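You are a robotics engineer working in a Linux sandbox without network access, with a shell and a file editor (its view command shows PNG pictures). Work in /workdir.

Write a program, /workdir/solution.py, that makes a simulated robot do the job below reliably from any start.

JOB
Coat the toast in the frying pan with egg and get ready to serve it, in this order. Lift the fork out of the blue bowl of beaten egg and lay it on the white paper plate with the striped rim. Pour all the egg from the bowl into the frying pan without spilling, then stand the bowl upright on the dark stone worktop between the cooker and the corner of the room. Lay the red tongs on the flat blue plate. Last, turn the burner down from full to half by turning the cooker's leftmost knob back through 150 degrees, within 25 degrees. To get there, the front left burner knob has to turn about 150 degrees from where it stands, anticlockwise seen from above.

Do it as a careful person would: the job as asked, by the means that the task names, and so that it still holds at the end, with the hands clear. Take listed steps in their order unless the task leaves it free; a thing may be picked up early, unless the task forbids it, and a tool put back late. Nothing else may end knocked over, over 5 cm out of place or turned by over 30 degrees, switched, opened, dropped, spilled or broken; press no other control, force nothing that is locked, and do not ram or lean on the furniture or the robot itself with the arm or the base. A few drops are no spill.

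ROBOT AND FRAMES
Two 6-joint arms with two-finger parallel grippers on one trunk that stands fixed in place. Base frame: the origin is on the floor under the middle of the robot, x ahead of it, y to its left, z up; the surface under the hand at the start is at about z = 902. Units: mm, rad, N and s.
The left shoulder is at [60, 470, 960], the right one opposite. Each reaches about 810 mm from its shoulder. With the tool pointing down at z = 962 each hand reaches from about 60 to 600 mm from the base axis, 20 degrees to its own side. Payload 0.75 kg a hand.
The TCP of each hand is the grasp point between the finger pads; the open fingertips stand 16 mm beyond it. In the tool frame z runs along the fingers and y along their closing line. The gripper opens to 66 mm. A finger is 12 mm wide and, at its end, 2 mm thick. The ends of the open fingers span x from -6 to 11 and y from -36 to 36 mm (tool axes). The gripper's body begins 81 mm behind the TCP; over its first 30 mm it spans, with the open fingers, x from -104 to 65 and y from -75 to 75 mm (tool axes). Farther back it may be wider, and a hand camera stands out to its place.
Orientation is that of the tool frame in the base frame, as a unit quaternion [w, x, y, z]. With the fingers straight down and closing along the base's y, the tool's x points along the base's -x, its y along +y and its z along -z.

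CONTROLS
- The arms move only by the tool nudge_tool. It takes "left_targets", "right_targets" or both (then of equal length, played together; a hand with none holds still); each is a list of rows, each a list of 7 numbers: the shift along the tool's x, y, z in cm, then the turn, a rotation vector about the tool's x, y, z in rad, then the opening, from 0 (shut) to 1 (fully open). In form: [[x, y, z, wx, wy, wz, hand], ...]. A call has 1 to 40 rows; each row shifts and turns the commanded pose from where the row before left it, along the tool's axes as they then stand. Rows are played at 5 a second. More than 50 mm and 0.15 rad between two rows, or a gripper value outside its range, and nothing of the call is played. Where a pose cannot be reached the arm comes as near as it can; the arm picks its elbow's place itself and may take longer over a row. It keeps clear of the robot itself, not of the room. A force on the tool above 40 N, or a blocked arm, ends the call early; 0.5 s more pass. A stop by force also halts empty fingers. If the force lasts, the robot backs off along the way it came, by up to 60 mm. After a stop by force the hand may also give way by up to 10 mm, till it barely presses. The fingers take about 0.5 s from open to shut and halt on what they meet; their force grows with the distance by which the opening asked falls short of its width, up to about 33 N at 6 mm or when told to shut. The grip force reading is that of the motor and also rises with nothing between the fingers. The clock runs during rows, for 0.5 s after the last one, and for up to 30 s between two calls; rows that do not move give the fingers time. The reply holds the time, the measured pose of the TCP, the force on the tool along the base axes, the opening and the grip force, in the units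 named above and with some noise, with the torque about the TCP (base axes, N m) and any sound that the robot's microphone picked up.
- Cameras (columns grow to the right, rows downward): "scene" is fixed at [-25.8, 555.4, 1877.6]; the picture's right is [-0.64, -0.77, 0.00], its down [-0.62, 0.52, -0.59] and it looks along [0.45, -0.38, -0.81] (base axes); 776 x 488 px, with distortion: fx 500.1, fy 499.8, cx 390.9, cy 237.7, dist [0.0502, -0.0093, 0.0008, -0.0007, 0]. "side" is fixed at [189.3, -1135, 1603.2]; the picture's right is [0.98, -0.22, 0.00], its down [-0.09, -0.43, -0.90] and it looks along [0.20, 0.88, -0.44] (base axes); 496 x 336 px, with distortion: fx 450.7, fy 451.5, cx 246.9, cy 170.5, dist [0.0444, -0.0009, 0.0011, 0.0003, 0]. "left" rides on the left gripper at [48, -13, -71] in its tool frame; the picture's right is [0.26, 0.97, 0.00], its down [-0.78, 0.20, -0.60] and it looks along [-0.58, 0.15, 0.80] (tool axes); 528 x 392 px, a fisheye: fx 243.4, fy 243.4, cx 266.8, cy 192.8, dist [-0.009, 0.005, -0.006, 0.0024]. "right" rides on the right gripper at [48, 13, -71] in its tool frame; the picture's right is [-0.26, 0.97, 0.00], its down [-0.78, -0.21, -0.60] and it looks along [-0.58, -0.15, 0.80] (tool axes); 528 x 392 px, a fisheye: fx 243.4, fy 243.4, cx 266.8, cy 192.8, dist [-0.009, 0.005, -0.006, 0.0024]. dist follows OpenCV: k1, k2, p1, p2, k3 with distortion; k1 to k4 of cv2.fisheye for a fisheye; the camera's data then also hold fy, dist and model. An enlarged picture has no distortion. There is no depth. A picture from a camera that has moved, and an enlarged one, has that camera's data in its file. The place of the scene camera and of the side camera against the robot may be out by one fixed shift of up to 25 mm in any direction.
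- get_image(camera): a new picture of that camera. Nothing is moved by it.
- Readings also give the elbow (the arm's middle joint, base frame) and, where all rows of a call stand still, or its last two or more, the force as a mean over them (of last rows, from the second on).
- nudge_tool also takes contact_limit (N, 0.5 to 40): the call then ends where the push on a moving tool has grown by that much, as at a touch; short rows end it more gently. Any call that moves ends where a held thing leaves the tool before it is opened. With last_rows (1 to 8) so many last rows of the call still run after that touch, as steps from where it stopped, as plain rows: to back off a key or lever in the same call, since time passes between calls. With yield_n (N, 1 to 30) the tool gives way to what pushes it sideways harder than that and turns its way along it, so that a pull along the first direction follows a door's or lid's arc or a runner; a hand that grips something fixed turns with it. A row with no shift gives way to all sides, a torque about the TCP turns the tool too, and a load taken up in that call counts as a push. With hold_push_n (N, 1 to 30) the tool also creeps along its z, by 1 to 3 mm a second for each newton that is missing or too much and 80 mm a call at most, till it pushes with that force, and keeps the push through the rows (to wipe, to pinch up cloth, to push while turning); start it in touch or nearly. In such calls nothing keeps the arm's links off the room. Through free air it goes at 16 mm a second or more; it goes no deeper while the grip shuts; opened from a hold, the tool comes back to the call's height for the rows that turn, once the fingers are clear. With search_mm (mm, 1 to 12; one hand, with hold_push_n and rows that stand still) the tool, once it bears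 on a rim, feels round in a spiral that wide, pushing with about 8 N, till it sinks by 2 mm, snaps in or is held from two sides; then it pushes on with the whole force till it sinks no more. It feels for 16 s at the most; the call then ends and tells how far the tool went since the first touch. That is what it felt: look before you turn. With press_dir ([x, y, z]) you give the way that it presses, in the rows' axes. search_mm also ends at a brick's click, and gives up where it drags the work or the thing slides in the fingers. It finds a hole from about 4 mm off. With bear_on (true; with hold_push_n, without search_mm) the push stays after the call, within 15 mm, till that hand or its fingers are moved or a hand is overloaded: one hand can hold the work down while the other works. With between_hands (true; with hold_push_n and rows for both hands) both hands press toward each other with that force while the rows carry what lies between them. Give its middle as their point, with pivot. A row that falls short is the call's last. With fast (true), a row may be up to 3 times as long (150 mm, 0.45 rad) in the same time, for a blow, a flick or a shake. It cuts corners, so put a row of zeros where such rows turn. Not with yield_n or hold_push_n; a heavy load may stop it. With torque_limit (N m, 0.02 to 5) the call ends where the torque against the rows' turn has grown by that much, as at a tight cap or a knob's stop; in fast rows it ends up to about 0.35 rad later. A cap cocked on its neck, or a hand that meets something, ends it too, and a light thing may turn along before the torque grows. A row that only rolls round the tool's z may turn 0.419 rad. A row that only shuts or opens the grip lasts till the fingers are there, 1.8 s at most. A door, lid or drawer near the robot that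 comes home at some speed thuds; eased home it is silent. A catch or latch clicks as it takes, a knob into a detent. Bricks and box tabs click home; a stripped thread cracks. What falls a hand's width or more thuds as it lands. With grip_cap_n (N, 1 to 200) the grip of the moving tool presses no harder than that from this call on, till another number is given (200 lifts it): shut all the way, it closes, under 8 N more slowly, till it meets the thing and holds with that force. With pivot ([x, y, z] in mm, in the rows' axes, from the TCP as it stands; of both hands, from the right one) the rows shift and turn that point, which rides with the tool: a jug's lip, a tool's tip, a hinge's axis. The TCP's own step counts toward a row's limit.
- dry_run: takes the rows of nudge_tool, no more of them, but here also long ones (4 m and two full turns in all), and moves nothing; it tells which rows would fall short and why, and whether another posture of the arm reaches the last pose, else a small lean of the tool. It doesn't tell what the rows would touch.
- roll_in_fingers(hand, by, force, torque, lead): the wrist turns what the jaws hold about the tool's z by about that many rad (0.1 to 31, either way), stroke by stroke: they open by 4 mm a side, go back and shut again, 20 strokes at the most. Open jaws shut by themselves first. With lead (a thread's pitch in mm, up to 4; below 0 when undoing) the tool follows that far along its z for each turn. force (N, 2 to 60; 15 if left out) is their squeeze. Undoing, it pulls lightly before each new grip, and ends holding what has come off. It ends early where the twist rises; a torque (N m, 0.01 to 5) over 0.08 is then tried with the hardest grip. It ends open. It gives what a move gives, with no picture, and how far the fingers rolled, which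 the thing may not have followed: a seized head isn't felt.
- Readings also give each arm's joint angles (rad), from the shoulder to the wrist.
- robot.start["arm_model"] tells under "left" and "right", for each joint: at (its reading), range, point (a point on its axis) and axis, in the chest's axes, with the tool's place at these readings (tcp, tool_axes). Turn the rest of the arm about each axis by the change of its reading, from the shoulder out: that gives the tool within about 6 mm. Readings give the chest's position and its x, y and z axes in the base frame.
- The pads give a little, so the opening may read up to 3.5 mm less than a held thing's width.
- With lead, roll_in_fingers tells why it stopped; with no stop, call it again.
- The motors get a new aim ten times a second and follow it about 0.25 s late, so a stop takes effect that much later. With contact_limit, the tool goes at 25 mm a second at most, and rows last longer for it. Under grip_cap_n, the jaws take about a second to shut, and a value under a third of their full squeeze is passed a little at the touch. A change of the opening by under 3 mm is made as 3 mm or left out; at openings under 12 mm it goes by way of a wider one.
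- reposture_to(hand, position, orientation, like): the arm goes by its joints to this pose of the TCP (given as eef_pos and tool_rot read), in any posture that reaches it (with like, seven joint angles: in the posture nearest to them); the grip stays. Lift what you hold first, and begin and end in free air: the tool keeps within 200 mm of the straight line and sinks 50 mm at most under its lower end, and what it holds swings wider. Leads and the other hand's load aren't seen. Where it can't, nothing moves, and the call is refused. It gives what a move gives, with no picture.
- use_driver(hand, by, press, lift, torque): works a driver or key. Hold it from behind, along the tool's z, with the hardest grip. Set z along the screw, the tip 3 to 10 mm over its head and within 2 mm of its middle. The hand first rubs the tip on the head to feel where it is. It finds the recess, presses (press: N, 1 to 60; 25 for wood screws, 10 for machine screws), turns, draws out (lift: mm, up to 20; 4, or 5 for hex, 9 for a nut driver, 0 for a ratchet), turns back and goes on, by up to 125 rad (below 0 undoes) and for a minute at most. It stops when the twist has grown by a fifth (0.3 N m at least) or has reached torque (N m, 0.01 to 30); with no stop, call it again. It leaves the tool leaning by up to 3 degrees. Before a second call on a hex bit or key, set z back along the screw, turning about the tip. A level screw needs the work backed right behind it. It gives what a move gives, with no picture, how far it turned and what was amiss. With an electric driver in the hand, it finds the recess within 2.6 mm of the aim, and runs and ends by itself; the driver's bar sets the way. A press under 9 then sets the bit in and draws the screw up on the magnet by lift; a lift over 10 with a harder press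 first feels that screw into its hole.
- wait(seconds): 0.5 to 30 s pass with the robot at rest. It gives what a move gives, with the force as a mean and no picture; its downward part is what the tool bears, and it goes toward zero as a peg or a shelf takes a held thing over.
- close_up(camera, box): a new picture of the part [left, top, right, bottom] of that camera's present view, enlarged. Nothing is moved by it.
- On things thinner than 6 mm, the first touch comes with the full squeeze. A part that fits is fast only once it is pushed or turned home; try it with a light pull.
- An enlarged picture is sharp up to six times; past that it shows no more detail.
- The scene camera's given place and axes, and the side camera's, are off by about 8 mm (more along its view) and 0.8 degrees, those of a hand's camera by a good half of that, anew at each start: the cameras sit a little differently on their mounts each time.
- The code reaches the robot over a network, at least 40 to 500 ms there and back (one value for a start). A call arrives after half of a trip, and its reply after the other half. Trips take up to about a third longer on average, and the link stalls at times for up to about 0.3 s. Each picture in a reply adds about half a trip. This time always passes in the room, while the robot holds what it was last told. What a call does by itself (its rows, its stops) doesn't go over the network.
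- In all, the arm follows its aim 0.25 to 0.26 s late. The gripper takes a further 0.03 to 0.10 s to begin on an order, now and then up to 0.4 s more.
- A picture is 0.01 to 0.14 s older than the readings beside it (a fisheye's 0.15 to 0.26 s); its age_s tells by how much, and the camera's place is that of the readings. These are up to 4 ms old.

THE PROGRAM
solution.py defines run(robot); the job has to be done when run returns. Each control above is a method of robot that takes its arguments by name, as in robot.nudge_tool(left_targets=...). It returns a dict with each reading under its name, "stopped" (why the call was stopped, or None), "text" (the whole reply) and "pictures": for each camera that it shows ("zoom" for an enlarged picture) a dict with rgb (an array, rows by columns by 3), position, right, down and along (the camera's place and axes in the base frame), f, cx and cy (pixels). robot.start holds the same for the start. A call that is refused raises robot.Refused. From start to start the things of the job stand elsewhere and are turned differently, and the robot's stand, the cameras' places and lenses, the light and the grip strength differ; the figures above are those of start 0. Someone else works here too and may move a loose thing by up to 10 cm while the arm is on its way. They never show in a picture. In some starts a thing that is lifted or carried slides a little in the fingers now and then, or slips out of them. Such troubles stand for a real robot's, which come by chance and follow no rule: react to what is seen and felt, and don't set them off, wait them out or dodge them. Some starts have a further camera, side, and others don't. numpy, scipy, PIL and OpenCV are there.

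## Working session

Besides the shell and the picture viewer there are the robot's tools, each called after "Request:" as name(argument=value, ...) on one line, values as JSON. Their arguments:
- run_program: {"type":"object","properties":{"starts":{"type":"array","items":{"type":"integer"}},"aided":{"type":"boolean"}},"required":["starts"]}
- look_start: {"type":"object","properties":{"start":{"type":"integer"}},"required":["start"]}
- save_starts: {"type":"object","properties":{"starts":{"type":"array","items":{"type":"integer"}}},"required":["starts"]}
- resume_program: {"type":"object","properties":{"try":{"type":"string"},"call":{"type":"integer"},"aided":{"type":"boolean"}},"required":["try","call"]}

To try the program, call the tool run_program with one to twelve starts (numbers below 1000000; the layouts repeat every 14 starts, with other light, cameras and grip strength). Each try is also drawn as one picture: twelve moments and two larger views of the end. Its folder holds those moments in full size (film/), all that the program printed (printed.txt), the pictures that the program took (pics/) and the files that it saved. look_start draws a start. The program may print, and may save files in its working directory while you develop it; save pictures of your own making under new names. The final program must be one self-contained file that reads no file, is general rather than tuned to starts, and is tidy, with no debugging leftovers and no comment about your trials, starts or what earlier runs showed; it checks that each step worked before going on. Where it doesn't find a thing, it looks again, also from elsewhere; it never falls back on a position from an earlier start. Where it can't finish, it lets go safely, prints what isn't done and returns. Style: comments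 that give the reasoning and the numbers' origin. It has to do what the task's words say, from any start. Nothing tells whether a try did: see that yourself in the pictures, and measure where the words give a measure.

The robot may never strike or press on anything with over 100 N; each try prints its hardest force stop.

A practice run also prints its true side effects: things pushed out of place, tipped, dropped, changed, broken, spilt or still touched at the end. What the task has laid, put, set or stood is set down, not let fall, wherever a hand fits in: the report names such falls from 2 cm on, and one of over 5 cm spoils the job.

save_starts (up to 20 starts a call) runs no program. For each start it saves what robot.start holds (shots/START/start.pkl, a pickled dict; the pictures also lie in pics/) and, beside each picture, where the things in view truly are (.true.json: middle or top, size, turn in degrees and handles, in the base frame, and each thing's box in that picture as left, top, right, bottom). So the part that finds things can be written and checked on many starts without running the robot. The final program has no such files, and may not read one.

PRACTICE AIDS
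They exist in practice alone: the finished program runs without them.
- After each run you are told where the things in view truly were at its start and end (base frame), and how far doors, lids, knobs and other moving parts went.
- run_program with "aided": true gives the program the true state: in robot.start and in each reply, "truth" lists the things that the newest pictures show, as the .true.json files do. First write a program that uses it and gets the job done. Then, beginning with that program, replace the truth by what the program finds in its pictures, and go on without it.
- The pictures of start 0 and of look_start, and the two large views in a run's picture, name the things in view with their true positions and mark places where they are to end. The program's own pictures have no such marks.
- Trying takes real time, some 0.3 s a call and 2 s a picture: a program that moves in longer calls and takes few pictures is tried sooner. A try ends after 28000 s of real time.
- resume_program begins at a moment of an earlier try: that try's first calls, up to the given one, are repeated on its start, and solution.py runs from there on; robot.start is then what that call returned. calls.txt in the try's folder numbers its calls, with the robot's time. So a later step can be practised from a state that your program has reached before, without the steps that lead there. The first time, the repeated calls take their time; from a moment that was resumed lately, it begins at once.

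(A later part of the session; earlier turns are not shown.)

```bash
cd /workdir && cat dev/p1_core.py dev/p2_arm.py
```

```text
"""Coat the toast with egg and get ready to serve it.

The arms' readings are off by some degrees, so the program first looks round with both hand cameras and
works out the joints' zero errors from those pictures. From then on it knows where its fingers and cameras
truly are, finds each thing anew just before it reaches for it, and checks each step by eye or by feel.
Lengths are in mm, in the base frame; angles are in rad unless they go through rad().
"""
from types import SimpleNamespace

import cv2
import numpy as np
import scipy.sparse as sparse
from scipy import ndimage
from scipy.optimize import least_squares
from scipy.sparse.linalg import spsolve
from scipy.spatial import cKDTree
from scipy.spatial.transform import Rotation

rad = np.radians
norm = np.linalg.norm
UP = np.array([0.0, 0.0, 1.0])
DOWN = np.diag([-1.0, 1.0, -1.0])  # the tool pointing down, closing along y


class Failed(Exception):
    """A step could not be done; the text says what is amiss."""


class Slipped(Exception):
    """The shut fingers hold nothing."""


# ---------------------------------------------------------------- geometry

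def unit(v):
    v = np.asarray(v, float)
    return v / (norm(v, axis=-1, keepdims=True) + 1e-12)


def turn(vector):
    """The matrix of a rotation vector."""
    return cv2.Rodrigues(np.array(vector, float))[0]


def rotvec(R):
    return Rotation.from_matrix(R).as_rotvec()


def Rz(a):
    c, s = np.cos(a), np.sin(a)
    return np.array([[c, -s, 0], [s, c, 0], [0, 0, 1.0]])


def Ry(a):
    c, s = np.cos(a), np.sin(a)
    return np.array([[c, 0, s], [0, 1.0, 0], [-s, 0, c]])


def wrap(a, period=2 * np.pi):
    return (a + period / 2) % period - period / 2


def level(a):
    """The level unit vector(s) at heading a."""
    return np.stack([np.cos(a), np.sin(a), np.zeros_like(a, float)], -1)


def heading(v):
    return np.arctan2(v[1], v[0])


def at_height(p, z):
    return np.array([p[0], p[1], z], float)


def tool_down(yaw=0.0, lean=0.0, lean_to=0.0):
    """The tool pointing down, turned by yaw about the vertical, then its tip leaned towards heading lean_to."""
    return turn(-lean * level(lean_to + np.pi / 2)) @ Rz(yaw) @ DOWN


def between(a, b, s):
    """The pose a fraction s of the way from pose a to pose b; a pose is (position, rotation matrix)."""
    return a[0] + s * (b[0] - a[0]), a[1] @ turn(s * rotvec(a[1].T @ b[1]))


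def apart(a, b):
    """The distance and the angle between two poses."""
    return np.array([norm(b[0] - a[0]), norm(rotvec(a[1].T @ b[1]))])


def compose(a, b):
    return a[0] + a[1] @ b[0], a[1] @ b[1]


def invert(a):
    return -a[1].T @ a[0], a[1].T


def raised(pose, height):
    return pose[0] + height * UP, pose[1]


def placed(pose, points):
    """Points given in a pose's own frame, in the frame that the pose is given in."""
    return pose[0] + points @ pose[1].T


def level_gap(a, b):
    return norm((a - b)[..., :2], axis=-1)


def box_points(xs, ys, zs):
    return np.array([[x, y, z] for x in xs for y in ys for z in zs], float)


# ---------------------------------------------------------------- the arms' kinematics

# Link lengths as robot.start["arm_model"] gives them: the elbow lies 300 along and 60 beside the upper arm.
UPPER, FOREARM, HAND = np.array([60.0, 0.0, 300.0]), 300.0, 200.0
UPPER_LEN, UPPER_BEND = norm(UPPER), np.arctan2(UPPER[0], UPPER[2])
JOINTS = [0, 1, 3, 4, 5, 6]  # the third of the seven readings is no joint
# How far each joint gives under the arm's weight, in rad per mm of lever (fitted to pictures of the room).
SAG = np.array([0.0, 0.0, 6e-5, 0.0, 0.0, 0.0])


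class Chain:
    """One arm's joints, and the errors of its readings as far as they have been worked out."""

    def __init__(self, side, model, chest):
        self.shoulder = np.array(chest, float) + model["point"][1]
        self.mirror = -1.0 if side == "left" else 1.0  # the left arm's rolling joints count the other way
        self.limits = np.array(model["range"], float)[JOINTS]
        # Zero errors of the six joints, then shift and turn of the camera on its mount.
        self.errors, self.shift = np.zeros(12), np.zeros(3)

    def forward(self, q):
        """The TCP's position and rotation, the elbow and the wrist."""
        m = self.mirror
        R = Rz(m * q[0]) @ Ry(q[1])
        elbow = self.shoulder + R @ UPPER
        R = R @ Ry(q[2])
        wrist = elbow + R[:, 2] * FOREARM
        R = R @ Rz(m * q[3]) @ Ry(q[4]) @ Rz(m * q[5])
        return wrist + R[:, 2] * HAND, R, elbow, wrist

    def stretch(self, p, R):
        """The distance from shoulder to wrist; the straight arm gives 606."""
        return norm(p - R[:, 2] * HAND - self.shoulder)

    def inverse(self, p, R):
        """The joint angles with the elbow up and the wrist bent down; out of reach, those of the straight arm."""
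        w = p - R[:, 2] * HAND - self.shoulder
        bend = np.arccos(np.clip((w @ w - UPPER_LEN ** 2 - FOREARM ** 2) / (2 * UPPER_LEN * FOREARM), -1, 1))
        lift = np.arctan2(np.hypot(w[0], w[1]), w[2]) - np.arctan2(FOREARM * np.sin(bend),
                                                                   UPPER_LEN + FOREARM * np.cos(bend))
        M = (Rz(heading(w)) @ Ry(lift + bend)).T @ R
        m = self.mirror
        return np.array([m * heading(w), lift - UPPER_BEND, bend + UPPER_BEND, m * np.arctan2(M[1, 2], M[0, 2]),
                         np.arccos(np.clip(M[2, 2], -1, 1)), m * np.arctan2(M[2, 1], -M[2, 0])])

    def joint_error(self, q, errors):
        p, R, elbow, wrist = self.forward(q)
        lever = level(self.mirror * q[0]) @ ((p + wrist) / 2 - elbow)
        return errors[:6] + SAG * lever

    def adopt(self, errors):
        """Pictures leave a shift of the whole arm open. It is chosen so that the fingertips are read rightly in a
        plain pose ahead of the shoulder, which brings both arms into one frame within a few mm."""
        self.errors, self.shift = errors, np.zeros(3)
        plain = self.shoulder + [340, 0, 40]
        self.shift = plain - self.true_pose(plain, DOWN)[0]

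    def true_pose(self, p, R, errors=None):
        """Where the tool is when it is read at (p, R)."""
        q = self.inverse(p, R)
        p, R = self.forward(q + self.joint_error(q, self.errors if errors is None else errors))[:2]
        return p + self.shift, R

    def readings(self, p, R):
        """The joint angles that are read when the tool is truly at (p, R)."""
        q = self.inverse(p - self.shift, R)
        return q - self.joint_error(q, self.errors)

    def camera_pose(self, read, mount, errors):
        p, R = self.true_pose(*read, errors)
        return p + R @ (mount[0] + errors[6:9]), R @ turn(errors[9:]) @ mount[1]

    def margin(self, p, R):
        """How comfortably a true pose is reached: mm of spare stretch, or of joint travel at the hand's length."""
        q = self.readings(p, R)
        spare = np.minimum(q - self.limits[:, 0], self.limits[:, 1] - q)[[0, 1, 3, 4, 5]].min()
        straight_wrist = q[4] - 0.15  # there the two rolling joints would have to flip
        return min(UPPER_LEN + FOREARM - self.stretch(p - self.shift, R), HAND * min(spare, straight_wrist))


# ---------------------------------------------------------------- pictures

# Shares of a colour in the whole brightness, so that they hold in any light; the 40 tames the grain in the dark.
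COLOURS = {
    "blue": lambda r, g, b: (b - r) / (r + g + b + 40),
    "yellow": lambda r, g, b: (np.minimum(r, g) - b) / (r + g + b + 40),
    "golden": lambda r, g, b: np.minimum(r - b, 3 * (r - g) - 1.5 * (g - b)) / (r + g + b + 100),  # toast, wood
    "red": lambda r, g, b: (r - np.maximum(g, b)) / (r + g + b + 40),
    "white": lambda r, g, b: np.minimum(np.minimum(r, g), b) / 255,
    "light": lambda r, g, b: (r + g + b) / 765,
    "b-r": lambda r, g, b: (b - r) / 255,
}

# One finger as four cross-sections (tool axes, y from its inner face), measured in pictures, plus 2 mm all round.
FINGER = np.array([[[x, y, z] for x in xs for y in ys] for z, xs, ys in [
    (18, (-7, 11), (-2, 5)), (0, (-12, 17), (-2, 12)), (-45, (-27, 34), (1, 29)), (-78, (-22, 32), (4, 34))]], float)


class View:
    """A hand camera's fisheye picture with the camera's pose (C, R), which follows the arm's calibration."""

    def __init__(self, picture, chain, read, opening):
        self.rgb = np.ascontiguousarray(picture["rgb"])
        self.f = np.array([picture["f"], picture["fy"]], float)
        self.centre = np.array([picture["cx"], picture["cy"]], float)
        self.dist = np.r_[picture["dist"][::-1], 1]
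        axes = Rotation.from_matrix(np.array([picture[k] for k in ("right", "down", "along")]).T).as_matrix()
        self.chain, self.read, self.opening = chain, read, opening
        self.mount = compose(invert(read), (np.array(picture["position"], float), axes))
        self.place()

    def place(self):
        self.C, self.R = self.chain.camera_pose(self.read, self.mount, self.chain.errors)
        self.tool = self.chain.true_pose(*self.read)
        self.layers = {}

    def layer(self, name):
        """One of the COLOURS as an image, with NaN where the fingers or the lens's black corners hide the room."""
        if name not in self.layers:
            image = COLOURS[name](*self.rgb.astype(np.float32).transpose(2, 0, 1))
            self.layers[name] = np.where(self.hidden(), np.float32("nan"), image)
        return self.layers[name]

    def hidden(self):
        if "hidden" not in self.layers:
            rows, columns = np.indices(self.rgb.shape[:2])
            mask = (np.hypot(columns - self.centre[0], rows - self.centre[1]) > 1.08 * self.f[0]).astype(np.uint8)
            for side in (-1, 1):
                corners = placed(self.tool, (FINGER + [0, self.opening / 2, 0]) * [1, side, 1])
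                # Straight edges bend in a fisheye, so the finger is filled in as many thin slices.
                steps = np.linspace(0, len(corners) - 1, 25)
                slices = [corners[int(s)] + s % 1 * (corners[int(np.ceil(s))] - corners[int(s)]) for s in steps]
                for pair in zip(slices, slices[1:]):
                    pixels = np.clip(self.project(np.vstack(pair)), -3000, 3000).astype(np.int32)
                    cv2.fillConvexPoly(mask, cv2.convexHull(pixels), 1)
            self.layers["hidden"] = mask > 0
        return self.layers["hidden"]

    def bearings(self, pixels):
        """Unit rays through pixels, in the camera's axes."""
        xy = (np.asarray(pixels, float).reshape(-1, 2) - self.centre) / self.f
        a = bent = norm(xy, axis=1) + 1e-12
        for _ in range(6):
            a = bent / np.polyval(self.dist, a * a)
        return np.c_[xy * (np.sin(a) / bent)[:, None], np.cos(a)]

    def project(self, points):
        c = (points - self.C) @ self.R
        r = norm(c[..., :2], axis=-1, keepdims=True) + 1e-12
        a = np.minimum(np.arctan2(r, c[..., 2:]), 1.5)
        return c[..., :2] * a * np.polyval(self.dist, a * a) / r * self.f + self.centre

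    def sample(self, points, name=None):
        """A layer's values at a 2-D grid of points, NaN where they aren't seen."""
        uv = self.project(points).astype(np.float32)
        if name is None: return cv2.remap(self.rgb, uv[..., 0], uv[..., 1], cv2.INTER_LINEAR)  #DEV
        return cv2.remap(self.layer(name), uv[..., 0], uv[..., 1], cv2.INTER_LINEAR, borderValue=float("nan"))


# ---------------------------------------------------------------- calibration

def feature_tracks(views):
    """Points of the room seen in three views or more, as lists of (view number, bearing)."""
    sift = cv2.SIFT_create(nfeatures=1500, contrastThreshold=0.012, enable_precise_upscale=True)
    found = []
    for view in views:
        keys, desc = sift.detectAndCompute(cv2.cvtColor(view.rgb, cv2.COLOR_RGB2GRAY), None)
        if desc is None:
            keys, desc = [], np.zeros((0, 128), np.float32)
        pixels = np.array([k.pt for k in keys]).reshape(-1, 2)
        found.append((pixels, view.bearings(pixels), np.sqrt(desc / (desc.sum(1, keepdims=True) + 1e-6))))
    parent = {}

    def root(node):
        while parent.setdefault(node, node) != node:
            node = parent[node]
        return node

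    for i, (pix_i, ray_i, desc_i) in enumerate(found):
        for j, (pix_j, ray_j, desc_j) in enumerate(found[:i]):
            if min(len(pix_i), len(pix_j)) < 20:
                continue
            alike = desc_i @ desc_j.T
            a, b = np.arange(len(pix_i)), alike.argmax(1)
            second, best = np.sqrt(np.maximum(2 - 2 * np.partition(alike, -2, axis=1)[:, -2:], 1e-9)).T
            keep = (alike.argmax(0)[b] == a) & (best < 0.8 * second)  # mutual, and Lowe's ratio test
            keep &= norm(pix_i - pix_j[b], axis=1) > 3  # what stays put in the picture is the fingers
            wi, wj = ray_i @ views[i].R.T, ray_j[b] @ views[j].R.T
            # The readings are good to some degrees (0.15 rad allowed), which already rules out wild matches.
            keep &= np.abs((unit(np.cross(wi, views[j].C - views[i].C)) * wj).sum(1)) < 0.15
            keep &= ((wi * wj).sum(1) > 0.6) & (ray_i[:, 2] > 0.3) & (ray_j[b, 2] > 0.3)
            a, b = a[keep], b[keep]
            if len(a) < 14:
                continue
            inliers = cv2.findEssentialMat(ray_i[a, :2] / ray_i[a, 2:], ray_j[b, :2] / ray_j[b, 2:], np.eye(3),
                                           cv2.USAC_MAGSAC, 0.999, 0.004)[1]  # 0.004 rad is one pixel
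            if inliers is not None and inliers.sum() >= 12:
                for u, v in zip(a[inliers.ravel() > 0], b[inliers.ravel() > 0]):
                    parent[root((i, u))] = root((j, v))
    groups = {}
    for node in list(parent):
        groups.setdefault(root(node), []).append(node)
    return [[(i, found[i][1][u]) for i, u in group] for group in groups.values()
            if len(group) >= 3 and len({i for i, _ in group}) == len(group)]


def calibrate(chain, views):
    """Bundle adjustment: find the joint and mount errors under which all views agree on the room's points.

    Returns, for each view, how many of its points then lie within a pixel of where they should.
    """
    points, seen_in, seen_point, bearings = [], [], [], []
    for track in feature_tracks(views):
        origins = np.array([views[i].C for i, _ in track])
        rays = np.array([views[i].R @ b for i, b in track])
        across = np.eye(3) - rays[:, :, None] * rays[:, None, :]
        if np.linalg.eigvalsh(across.sum(0))[0] < 0.01:  # rays nearly parallel: no depth
            continue
        x = np.linalg.solve(across.sum(0), np.einsum("nij,nj->i", across, origins))
        if (unit(x - origins) * rays).sum(1).min() > 0.98 and norm(x - origins, axis=1).min() > 80:
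            seen_in += [i for i, _ in track]
            bearings += [b for _, b in track]
            seen_point += [len(points)] * len(track)
            points.append(x)
    n = len(views)
    if len(points) < 30:
        return np.zeros(n, int)
    X, vi, pi, bearings = np.array(points), np.array(seen_in), np.array(seen_point), np.array(bearings)
    errors, own = chain.errors.copy(), np.zeros((n, 6))
    # Expected sizes: the task's 2 to 6 degrees come from the wrist; a mount is off by some mm and half a degree.
    # Each view may also stray from the model by a little (own), for the play in the gears.
    spread = np.r_[rad([0.1, 0.7, 0.7, 3, 3, 3]), [5] * 3, rad([0.4] * 3),
                   np.tile([0.5] * 3 + [rad(0.08)] * 3, n), np.full(X.size, 1e3)]
    steps = np.r_[[1e-4] * 6, [1e-2] * 3, [1e-4] * 3]
    columns = np.c_[np.tile(np.arange(12), (len(vi), 1)), 12 + vi[:, None] * 6 + np.arange(6),
                    12 + own.size + pi[:, None] * 3 + np.arange(3)]
    f = views[0].f[0]
    for round_ in range(25):
        C, R, slope = np.zeros((n, 3)), np.zeros((n, 3, 3)), np.zeros((n, 6, 12))
        for i, v in enumerate(views):
            c, r = chain.camera_pose(v.read, v.mount, errors)
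            for k, h in enumerate(steps):
                ck, rk = chain.camera_pose(v.read, v.mount, errors + h * np.eye(12)[k])
                d = rk @ r.T
                slope[i, :, k] = np.r_[ck - c, d[2, 1], d[0, 2], d[1, 0]] / h
            C[i], R[i] = c + own[i, :3], turn(own[i, 3:]) @ r
        to_point = X[pi] - C[vi]
        u, w = unit(to_point), np.einsum("nij,nj->ni", R[vi], bearings)
        miss = norm(u - w, axis=1) * f
        # A Cauchy loss that narrows from 10 pixels to 0.6; a good feature is right to 0.4 pixels.
        weight = f / 0.4 / np.sqrt(1 + (miss / max(0.6, 10 * 0.75 ** round_)) ** 2)
        by_point = (np.eye(3) - u[:, :, None] * u[:, None, :]) / norm(to_point, axis=1)[:, None, None]
        by_pose = np.concatenate([-by_point, np.cross(np.eye(3), w[:, None, :])], 2)
        blocks = np.concatenate([by_pose @ slope[vi], by_pose, by_point], 2) * weight[:, None, None]
        J = sparse.csr_matrix((blocks.ravel(), (np.repeat(np.arange(3 * len(vi)), 21),
                                                np.repeat(columns, 3, 0).ravel())), (3 * len(vi), len(spread)))
        prior = np.r_[errors, own.ravel(), np.zeros(X.size)] / spread ** 2
        change = -spsolve((J.T @ J + sparse.diags(spread ** -2)).tocsc(),
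                          J.T @ ((u - w) * weight[:, None]).ravel() + prior)
        errors += change[:12]
        own += change[12:12 + own.size].reshape(own.shape)
        X += change[-X.size:].reshape(X.shape)
    chain.adopt(errors)
    for view in views:
        view.place()
    calibrate.debug = dict(X=X, own=own, miss=miss, vi=vi, pi=pi)  #DEV
    return np.bincount(vi[miss < 1], minlength=n)


# ---------------------------------------------------------------- the arms

FULL_OPEN = 66.0
STILL = [0.0] * 6


class Arm:
    """Moves one hand by true poses and keeps track of the pose that it was last told."""

    def __init__(self, robot, side):
        self.robot, self.side = robot, side
        self.chain = Chain(side, robot.start["arm_model"][side], robot.start["chest position"])
        self.reply = robot.start
        self.told = self.read
        self.goal = self.pose
        self.opening = FULL_OPEN
        self.held = None  # what the fingers hold: its points, the tool's pose in its frame, where it was taken
        self.way = np.zeros(6, int)  # 1 where a joint's reading last went up
        self.lag = np.zeros((2, 6))  # by that way and by joint

    @property
    def read(self):
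        w, x, y, z = self.reply[self.side + "_tool_rot"]
        return np.array(self.reply[self.side + "_eef_pos"], float), Rotation.from_quat([x, y, z, w]).as_matrix()

    @property
    def pose(self):
        return self.chain.true_pose(*self.read)

    @property
    def width(self):
        return self.reply[self.side + "_width"]

    def play(self, rows, **options):
        self.reply = self.robot.nudge_tool(**{self.side + "_targets": rows}, **options)
        return self.reply["stopped"]

    def follow(self, poses, speed=150.0, spin=0.6, rest=1, free=True, **options):
        """Go through true poses in straight lines, at mm/s and rad/s. Returns why it was stopped, or None.

        Friction makes each joint stop short, by an amount that depends on which way it last turned. That lag is
        added to its aim, and learned anew from every move that is free of contact.
        """
        start, told, rows = self.pose, self.told, []
        turned_at, joints, hand = self.chain.inverse(*self.read), np.arange(6), self.opening / FULL_OPEN
        for pose in poses:
            n = int(np.ceil(5 * max(*apart(start, pose) / [speed, spin], 0.01)))
            for k in range(1, n + 1):
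                q = self.chain.readings(*between(start, pose, k / n))
                moves = np.abs(q - turned_at) > 0.003
                self.way, turned_at = np.where(moves, q > turned_at, self.way), np.where(moves, q, turned_at)
                aim = self.chain.forward(q + self.lag[self.way, joints])[:2]
                shift, twist = told[1].T @ (aim[0] - told[0]), rotvec(told[1].T @ aim[1])
                parts = int(max(norm(shift) / 49, norm(twist) / 0.148)) + 1  # a row's limits
                for j in range(parts):
                    rows.append(np.r_[turn(-twist * j / parts) @ shift / parts / 10, twist / parts, hand])
                told = aim
            start = pose
        rows = [row.tolist() for row in rows] + [STILL + [hand]] * rest
        self.goal = poses[-1]
        for k in range(0, len(rows), 40):
            stopped = self.play(rows[k:k + 40], **options)
            if stopped:
                LOG(self, rows, options)  #DEV
                self.told = self.read
                return stopped
        self.told = told
        LOG(self, rows, options, free)  #DEV
        if free:
            lag = self.chain.inverse(*told) - self.chain.inverse(*self.read)
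            self.lag[self.way, joints] = np.clip(lag, -0.09, 0.09)
        return None

    def move(self, poses, **pace):
        """Follow poses through free air. Friction alone can read as a push, so a stop is given two more tries."""
        for _ in range(3):
            stopped = self.follow(poses, **pace)
            self.check_grip()
            if not stopped:
                return
            poses = poses[np.argmin([apart(self.pose, pose) @ [1, 200] for pose in poses]):]
        raise Failed(f"the {self.side} arm is held up: {stopped}")

    def settle(self, within=3.0):
        """Aim at the goal again until the TCP is within so many mm of it."""
        for _ in range(2):
            if norm(self.goal[0] - self.pose[0]) > within:
                self.move([self.goal], speed=60)

    def grip(self, opening, rows=1):
        self.opening = opening
        self.play([STILL + [opening / FULL_OPEN]] * rows)
        LOG(self, [0] * rows, {})  #DEV

    def check_grip(self):
        if self.held and self.width < 1.0:  # the thinnest thing held, the bowl's wall, reads over 2
            self.held = None
            raise Slipped

    def look(self):
        view = View(self.robot.get_image(camera=self.side)["pictures"][self.side], self.chain, self.read, self.width)
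        KEEP(view, self.side)  #DEV
        return view
```

```bash
cd /workdir && cat dev/p3_see.py
```

```text
# ---------------------------------------------------------------- finding things

def plane_grid(centre, half, step, axes=np.eye(3)):
    """A square grid of points round centre in the plane of the first two axes; rows go along the first."""
    s = np.arange(-half, half + step / 2, step)
    return centre + s[:, None, None] * axes[:, 0] + s[None, :, None] * axes[:, 1]


def mean_under(image, kernel, least=0.5):
    """At each cell, the mean of the seen cells under the kernel; NaN where less than a share of them is seen."""
    kernel = (kernel / kernel.sum()).astype(np.float32)
    seen = cv2.filter2D(np.isfinite(image).astype(np.float32), -1, kernel, borderType=cv2.BORDER_CONSTANT)
    total = cv2.filter2D(np.nan_to_num(image).astype(np.float32), -1, kernel, borderType=cv2.BORDER_CONSTANT)
    return np.where(seen > least, total / np.maximum(seen, 1e-3), np.nan)


def ring_kernel(inner, outer, step):
    r = norm(plane_grid(np.zeros(3), step * np.ceil(outer / step), step), axis=2)
    return (r >= inner) & (r <= outer)


def best_cell(score, grid):
    score = np.nan_to_num(score, nan=-9)
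    cell = np.unravel_index(score.argmax(), score.shape)
    return score[cell], grid[cell]


def edge_rays(view, layer, points, outward, reach, least):
    """For each point, the ray to where the layer falls most steeply within reach along outward; NaN if nowhere."""
    offsets = np.linspace(-reach - 2, reach + 2, int(4 * reach) + 9)  # half-millimetre steps
    profile = view.sample(points[:, None] + offsets[:, None] * outward[:, None], layer)
    fall = ndimage.gaussian_filter1d(np.nan_to_num(profile[:, :-4] - profile[:, 4:]), 1.0, axis=1)
    k = np.clip(fall.argmax(1), 1, fall.shape[1] - 2)
    before, peak, after = (fall[np.arange(len(k)), k + d] for d in (-1, 0, 1))
    shift = offsets[k + 2] + 0.25 * np.clip((before - after) / np.minimum(before - 2 * peak + after, -1e-9), -1, 1)
    seen = np.isfinite(profile).all(1)
    rays = unit(points + shift[:, None] * outward - view.C)
    return np.where((seen & (peak > least))[:, None], rays, np.nan), seen


def fit_ring(view, layer, centre, radius, least=0.03, give=15.0, far_side=False):
    """Fit a level round rim to the edges in a picture; its height may stray by about give.

    Returns its centre, the share of the rim that is in sight, and the share of that which lies on an edge.
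    """
    outward, first = level(np.arange(0, 2 * np.pi, rad(2))), centre

    def miss(c):
        return norm(view.C + rays * ((c[2] - view.C[2]) / rays[:, 2:]) - c, axis=1) - radius

    for reach in (14, 8, 4, 3):
        points = centre + radius * outward
        rays, seen = edge_rays(view, layer, points, outward, reach, least)
        if far_side:  # on the near side the wall shows below the rim and makes the outline
            seen &= (unit(view.C - points) * outward).sum(1) < 0.1
        rays = rays[seen & np.isfinite(rays[:, 0])]
        if len(rays) < 20:
            return centre, seen.mean(), 0.0
        centre = least_squares(lambda c: np.r_[np.arcsinh(miss(c) / (reach / 6)), (c - first) / [100, 100, give]],
                               centre, loss="cauchy").x
    return centre, seen.mean(), (np.abs(miss(centre)) < 1.5).sum() / seen.sum()


# Sizes as the hand cameras measure them; heights are above the worktop.
BOWL_R, BOWL_H, EAR_R, EAR_SPREAD = 95.0, 57.0, 120.0, rad(22)
PAPER_R, PAPER_H = 84.0, 12.0
PLATE_R, PLATE_H = 100.0, 18.0
PAN_R, PAN_H, TOAST_H = 124.0, 53.0, 18.0
HANDLE_REACH, HANDLE_H = 296.0, 72.0
FORK_H, TONGS_H = 22.0, 15.0
# Half the fork's width along its length, from the end of the handle to the tines.
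FORK_SHAPE = ([-68, -60, -36, -10, 10, 15, 30, 68], [4, 7, 5.5, 3.7, 2.7, 3.3, 10.5, 10])


class Thing(SimpleNamespace):
    """What was seen of a thing: its place (at), how well it matched (score) and whatever else its finder tells."""


def search_grid(near, span, size, z, step):
    """A level grid that holds a thing of the given size anywhere within span of near, and where it may lie."""
    grid = plane_grid(at_height(near, z), step * np.ceil((span + size) / step), step)
    return grid, np.where(norm(grid[..., :2] - near[:2], axis=2) <= span, 0.0, np.nan)


def find_bowl(view, top, near, span):
    """The bowl by its blue rim; at is the rim's middle, ears the heading of the line through its two ears."""
    grid, allowed = search_grid(near, span, 120, top + BOWL_H, 4)
    blue = view.sample(grid, "blue").clip(0, 0.2)
    score = mean_under(blue, ring_kernel(84, 93, 4), 0.4) - mean_under(blue, ring_kernel(100, 116, 4), 0.3)
    score, centre = best_cell(score + allowed, grid)
    if score < 0.05:
        return None
    centre, in_sight, on_edge = fit_ring(view, "b-r", centre, BOWL_R, far_side=True)
    if in_sight < 0.25 or on_edge < 0.4 or abs(centre[2] - top - BOWL_H) > 30:  # the ears take a quarter of the rim
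        return None
    angles = np.arange(0, 2 * np.pi, rad(2))
    outward = level(angles)
    beyond = view.sample(centre - [0, 0, 4] + outward[:, None] * np.arange(102, 109)[:, None], "blue")
    vote = np.nan_to_num(beyond.clip(0.02, 0.1).mean(1) - 0.06)
    vote[(unit(view.C - centre - BOWL_R * outward) * outward).sum(1) > 0.3] = 0  # the wall shows there
    on_ear = np.clip(1 + (EAR_SPREAD - np.abs(wrap(angles[:90, None] - angles, np.pi))) / rad(5), 0, 2) - 1
    return Thing(at=centre, score=in_sight * on_edge / norm(view.C - centre), ears=angles[(on_ear @ vote).argmax()])


def find_paper_plate(view, top, near, span):
    """The paper plate: white in the middle, striped round it, dark beyond."""
    grid, allowed = search_grid(near, span, 105, top + PAPER_H, 2)
    white = view.sample(grid, "white")
    stripes = np.abs(white - mean_under(white, np.ones((7, 7))))
    score = mean_under(white, ring_kernel(0, 55, 2), 0.25) - mean_under(white, ring_kernel(92, 104, 2), 0.25)
    score = np.minimum(score, 6 * mean_under(stripes, ring_kernel(68, 78, 2), 0.25))
    score, centre = best_cell(score + allowed, grid)
    if score < 0.25:
        return None
    centre, in_sight, on_edge = fit_ring(view, "light", centre, PAPER_R, give=6)
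    if in_sight < 0.25 or on_edge < 0.6:
        return None
    return Thing(at=centre, score=in_sight * on_edge / norm(view.C - centre))


def find_blue_plate(view, top, near, span):
    grid, allowed = search_grid(near, span, 125, top + PLATE_H, 4)
    blue = view.sample(grid, "blue").clip(0, 0.15)
    score = mean_under(blue, ring_kernel(50, 96, 4)) - mean_under(blue, ring_kernel(104, 122, 4), 0.4)
    score, centre = best_cell(score + allowed, grid)
    if score < 0.06:
        return None
    centre, in_sight, on_edge = fit_ring(view, "b-r", centre, PLATE_R)
    if in_sight < 0.4 or on_edge < 0.6 or abs(centre[2] - top - PLATE_H) > 20:  # the bowl's rim is 40 mm higher
        return None
    return Thing(at=centre, score=in_sight * on_edge / norm(view.C - centre))


def find_pan(view, top, near, span):
    """The pan by its rim's light edge, sought round the golden toast or, where egg hides that, round near."""
    grid, allowed = search_grid(near, span, 110, top + TOAST_H, 4)
    golden = view.sample(grid, "golden").clip(0, 0.15) * (view.sample(grid, "light") > 0.3)
    score = mean_under(golden, ring_kernel(0, 50, 4), 0.6) - 2 * mean_under(golden, ring_kernel(78, 104, 4), 0.4)
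    score, toast = best_cell(score + allowed, grid)
    grid, allowed = search_grid(toast if score > 0.06 else near, 50, 135, top + PAN_H, 2)
    light = np.log(view.sample(grid, "light").clip(0, 0.4) + 0.04)
    score = mean_under(light, ring_kernel(119, 123, 2), 0.4) - mean_under(light, ring_kernel(126, 130, 2), 0.4)
    centre = best_cell(score + allowed, grid)[1]
    centre, in_sight, on_edge = fit_ring(view, "light", centre, PAN_R, least=0.01, give=4, far_side=True)
    if in_sight < 0.25 or on_edge < 0.55 or abs(centre[2] - top - PAN_H) > 20:
        return None
    return Thing(at=centre, score=in_sight * on_edge / norm(view.C - centre))


def handle_line(pan, headings, along):
    """Points on the middle line of the pan's handle, were it at these headings."""
    rise = np.interp(along, [PAN_R, HANDLE_REACH], [0, HANDLE_H - PAN_H])
    return pan.at + level(np.asarray(headings))[..., None, :] * along[:, None] + UP * rise[:, None]


def find_handle(view, pan):
    """The heading of the pan's wooden handle."""
    angles = np.arange(0, 2 * np.pi, rad(0.5))
    wood = view.sample(handle_line(pan, angles, np.arange(150, 290, 4.0)) + 4 * UP, "golden") > 0.05
    wood = ndimage.gaussian_filter1d(wood.mean(1), 5, mode="wrap")
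    wood -= (np.roll(wood, 22) + np.roll(wood, -22)) / 2
    return Thing(yaw=angles[wood.argmax()], score=wood.max()) if wood.max() > 0.35 else None


def match_outline(image, grid, allowed, step, length, distance_outside, period=2 * np.pi):
    """The place and heading at which a shape best covers the image's high values and has low ones round it."""
    u, v = plane_grid(np.zeros(3), step * np.ceil(length / step), step)[..., :2].transpose(2, 0, 1)
    image = np.nan_to_num(image, nan=0.2).astype(np.float32)

    def at_heading(a):
        d = distance_outside(u * np.cos(a) + v * np.sin(a), v * np.cos(a) - u * np.sin(a))
        inside, flank = np.clip(0.5 - d / step, 0, 1), np.clip(3 - np.abs(d - 4), 0, 1)
        kernel = (inside / inside.sum() - flank / flank.sum()).astype(np.float32)
        return (*best_cell(cv2.filter2D(image, -1, kernel, borderType=cv2.BORDER_CONSTANT) + allowed, grid), a)

    rough = max((at_heading(a) for a in np.arange(0, period, rad(4))), key=lambda m: m[0])
    return max((at_heading(rough[2] + a) for a in rad(np.arange(-3, 3.1, 1))), key=lambda m: m[0])


def find_fork(view, top, near, span, in_egg=False):
    """The fork by its outline against the egg, where both its ends are sunk, or against any even ground."""
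    step = 1.0 if span < 80 else 2.0
    grid, allowed = search_grid(near, span, 80, top + FORK_H, step)
    image = view.sample(grid, "yellow" if in_egg else "light")
    ground = cv2.medianBlur((np.nan_to_num(image).clip(0, 1) * 255).astype(np.uint8), 2 * int(22 / step) + 1) / 255
    odd = np.clip(np.abs(image - ground) / (0.2 if in_egg else 0.08 + 0.2 * ground), 0, 1)
    if in_egg:
        odd[view.sample(grid, "white") > 0.72] *= 0.35  # glare lies on the egg as well as on the steel
        odd[view.sample(grid, "blue") > 0.12] = np.nan
    first, last = (-34, 44) if in_egg else (-66, 64)
    score, centre, yaw = match_outline(odd, grid, allowed, step, last + 12, lambda u, v: np.maximum(
        np.abs(v) - np.interp(u, *FORK_SHAPE), np.where((u < first) | (u > last), 99, -99)))
    return Thing(at=centre, score=score, yaw=yaw) if score > 0.4 else None


def find_tongs(view, top, near, span):
    """The tongs as a red V; at is the middle of its axis, yaw the heading of its tips."""
    grid, allowed = search_grid(near, span, 160, top + TONGS_H, 2)
    red = (view.sample(grid, "red") / 0.25).clip(0, 1)

    def outside(u, v):  # the legs spread by 0.107 mm a mm, and are bare steel from 36 to 81
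        leg = np.abs(np.abs(v) - 20 - 0.107 * u) - 3
        return np.where((np.abs(u) > 150) | (np.abs(u - 58) < 17), 99, np.maximum.reduce(
            [leg, np.abs(u) - 136, 22 - np.abs(u - 58)]))

    score, centre, yaw = match_outline(red, grid, allowed, 2, 150, outside)
    return Thing(at=centre, score=score, yaw=yaw) if score > 0.35 else None


def egg_share(view, pose, radius):
    """The share of yellow on what is seen of a disc at this pose; NaN if too little of it is seen."""
    grid = plane_grid(np.zeros(3), radius, 2.0)
    yellow = view.sample(placed(pose, grid), "yellow")[norm(grid, axis=2) < radius]
    seen = np.isfinite(yellow)
    return (yellow[seen] > 0.15).mean() if seen.mean() > 0.2 else np.nan


# The bowl's own frame: origin in the middle of its rim, z up, x towards the grip.
BOWL_BODY = np.vstack([r * level(np.arange(0, 2 * np.pi, np.pi / 24)) + [0, 0, z]
                       for r, z in ((91, 0), (BOWL_R, -10), (78, -BOWL_H))])


def fit_held_bowl(view, pose):
    """The lifted bowl's pose by its blue outline, starting from the pose it should have; None if it isn't there."""
    x, spread = np.zeros(5), np.array([8, 8, 8, 0.2, 0.2])

    def moved(x):
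        return pose[0] + x[:3], pose[1] @ turn([x[3], x[4], 0])

    def miss(x):
        p, R = moved(x)
        to_point = p + outline @ R.T - view.C
        return ((to_point - rays * norm(to_point, axis=1)[:, None]) * outward).sum(1)

    for reach in (24, 14, 8, 4):
        p, R = moved(x)
        points = p + BOWL_BODY @ R.T
        sight = unit(points - view.C)
        hull = cv2.convexHull(view.project(points).astype(np.float32), returnPoints=False).ravel()
        outward = unit(np.cross(sight[hull], sight[np.roll(hull, 1)] - sight[np.roll(hull, -1)]))
        outward *= np.sign((outward * (sight[hull] - sight.mean(0))).sum(1))[:, None]
        rays = edge_rays(view, "b-r", points[hull], outward, reach, 0.03)[0]
        good = np.isfinite(rays[:, 0])
        if good.sum() < 20:
            return None
        outline, rays, outward = BOWL_BODY[hull[good]], rays[good], outward[good]
        x = least_squares(lambda x: np.r_[np.arcsinh(miss(x) / (reach / 4)), x / spread], x, x_scale=spread,
                          loss="cauchy").x
    fit_held_bowl.debug=(miss(x),len(hull))  #DEV
    return moved(x) if (np.abs(miss(x)) < 2.5).sum() > 0.45 * len(hull) else None  # ears and hand take the rest


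# The knob's own frame: origin where its axis meets the sloping panel, x up the slope, z out of the panel.
# The marks round it, measured in close-ups: the lamp, the dot of the burner's sign, "HI", "2" and "5".
PANEL = Ry(rad(-25))
MARKS = np.array([[-37.6, -42.1, 1], [38.9, 21.3, 0], [26.8, -22.7, 0], [-17.4, 29.4, 0], [-33.7, -6.7, 0]])
LAMP_H, BAR_H = -39.0, 30.0  # the lamp above the worktop; the top of the knob's bar above the panel


def find_lamp(view, top, near, span):
    """The cooker's red lamp, 10 mm wide, which glows between the two left knobs while a burner is on."""
    grid, allowed = search_grid(near, span, 20, top + LAMP_H, 2)
    glow = view.sample(grid, "red").clip(0, 0.06) / 0.06 * view.sample(grid, "light").clip(0, 0.6) / 0.6
    round_it = cv2.dilate(np.nan_to_num(glow), ring_kernel(11, 16, 2).astype(np.uint8))
    score, centre = best_cell(mean_under(glow, ring_kernel(0, 4.5, 2)) - round_it + allowed, grid)
    return Thing(at=centre, score=score) if score > 0.45 else None


def find_knob(view, near):
    """The leftmost knob by the marks round it: its frame (at, axes) and the angle of its white pointer."""
    x, spread = np.zeros(6), np.array([30, 30, 15, 0.02, 0.02, 0.1])

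    def miss(x):
        to_mark = near + x[:3] + MARKS @ (turn(x[3:]) @ PANEL).T - view.C
        return to_mark - rays * norm(to_mark, axis=1)[:, None]

    for reach in (7, 4, 3):
        at, axes, rays = near + x[:3], turn(x[3:]) @ PANEL, []
        for mark in MARKS:
            grid = plane_grid(at + axes @ mark, reach + 8, 0.25, axes)
            white = view.sample(grid, "white")
            white = np.nan_to_num(white, nan=np.nanmin(np.r_[white.ravel(), 1]))
            blob = ndimage.gaussian_filter(white, 10) - ndimage.gaussian_filter(white, 20)
            rays.append(unit(best_cell(blob[32:-32, 32:-32], grid[32:-32, 32:-32])[1] - view.C))
        x = least_squares(lambda x: np.r_[miss(x).ravel() / (reach / 8), x / spread], x, x_scale=spread,
                          loss="cauchy").x
    find_knob.debug=(miss(x)@axes,x)  #DEV
    if (norm(miss(x), axis=1) < 1.0).sum() < 4:
        return None
    at, axes = near + x[:3], turn(x[3:]) @ PANEL
    angles = np.arange(0, 2 * np.pi, rad(1))
    line = level(angles)[:, None] * np.arange(10, 18.0)[:, None] + BAR_H * UP  # the pointer runs from 8 to 19 mm
    left, middle, right = (view.sample(at + (line + s * level(angles + np.pi / 2)[:, None]) @ axes.T, "white")
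                           for s in (3, 0, -3))
    stroke = np.nan_to_num(middle - np.maximum(left, right))
    stroke = ndimage.gaussian_filter1d(np.median(stroke, axis=1), 3, mode="wrap")
    if stroke.max() < 0.1:
        return None
    return Thing(at=at, axes=axes, pointer=angles[stroke.argmax()], score=stroke.max())
```

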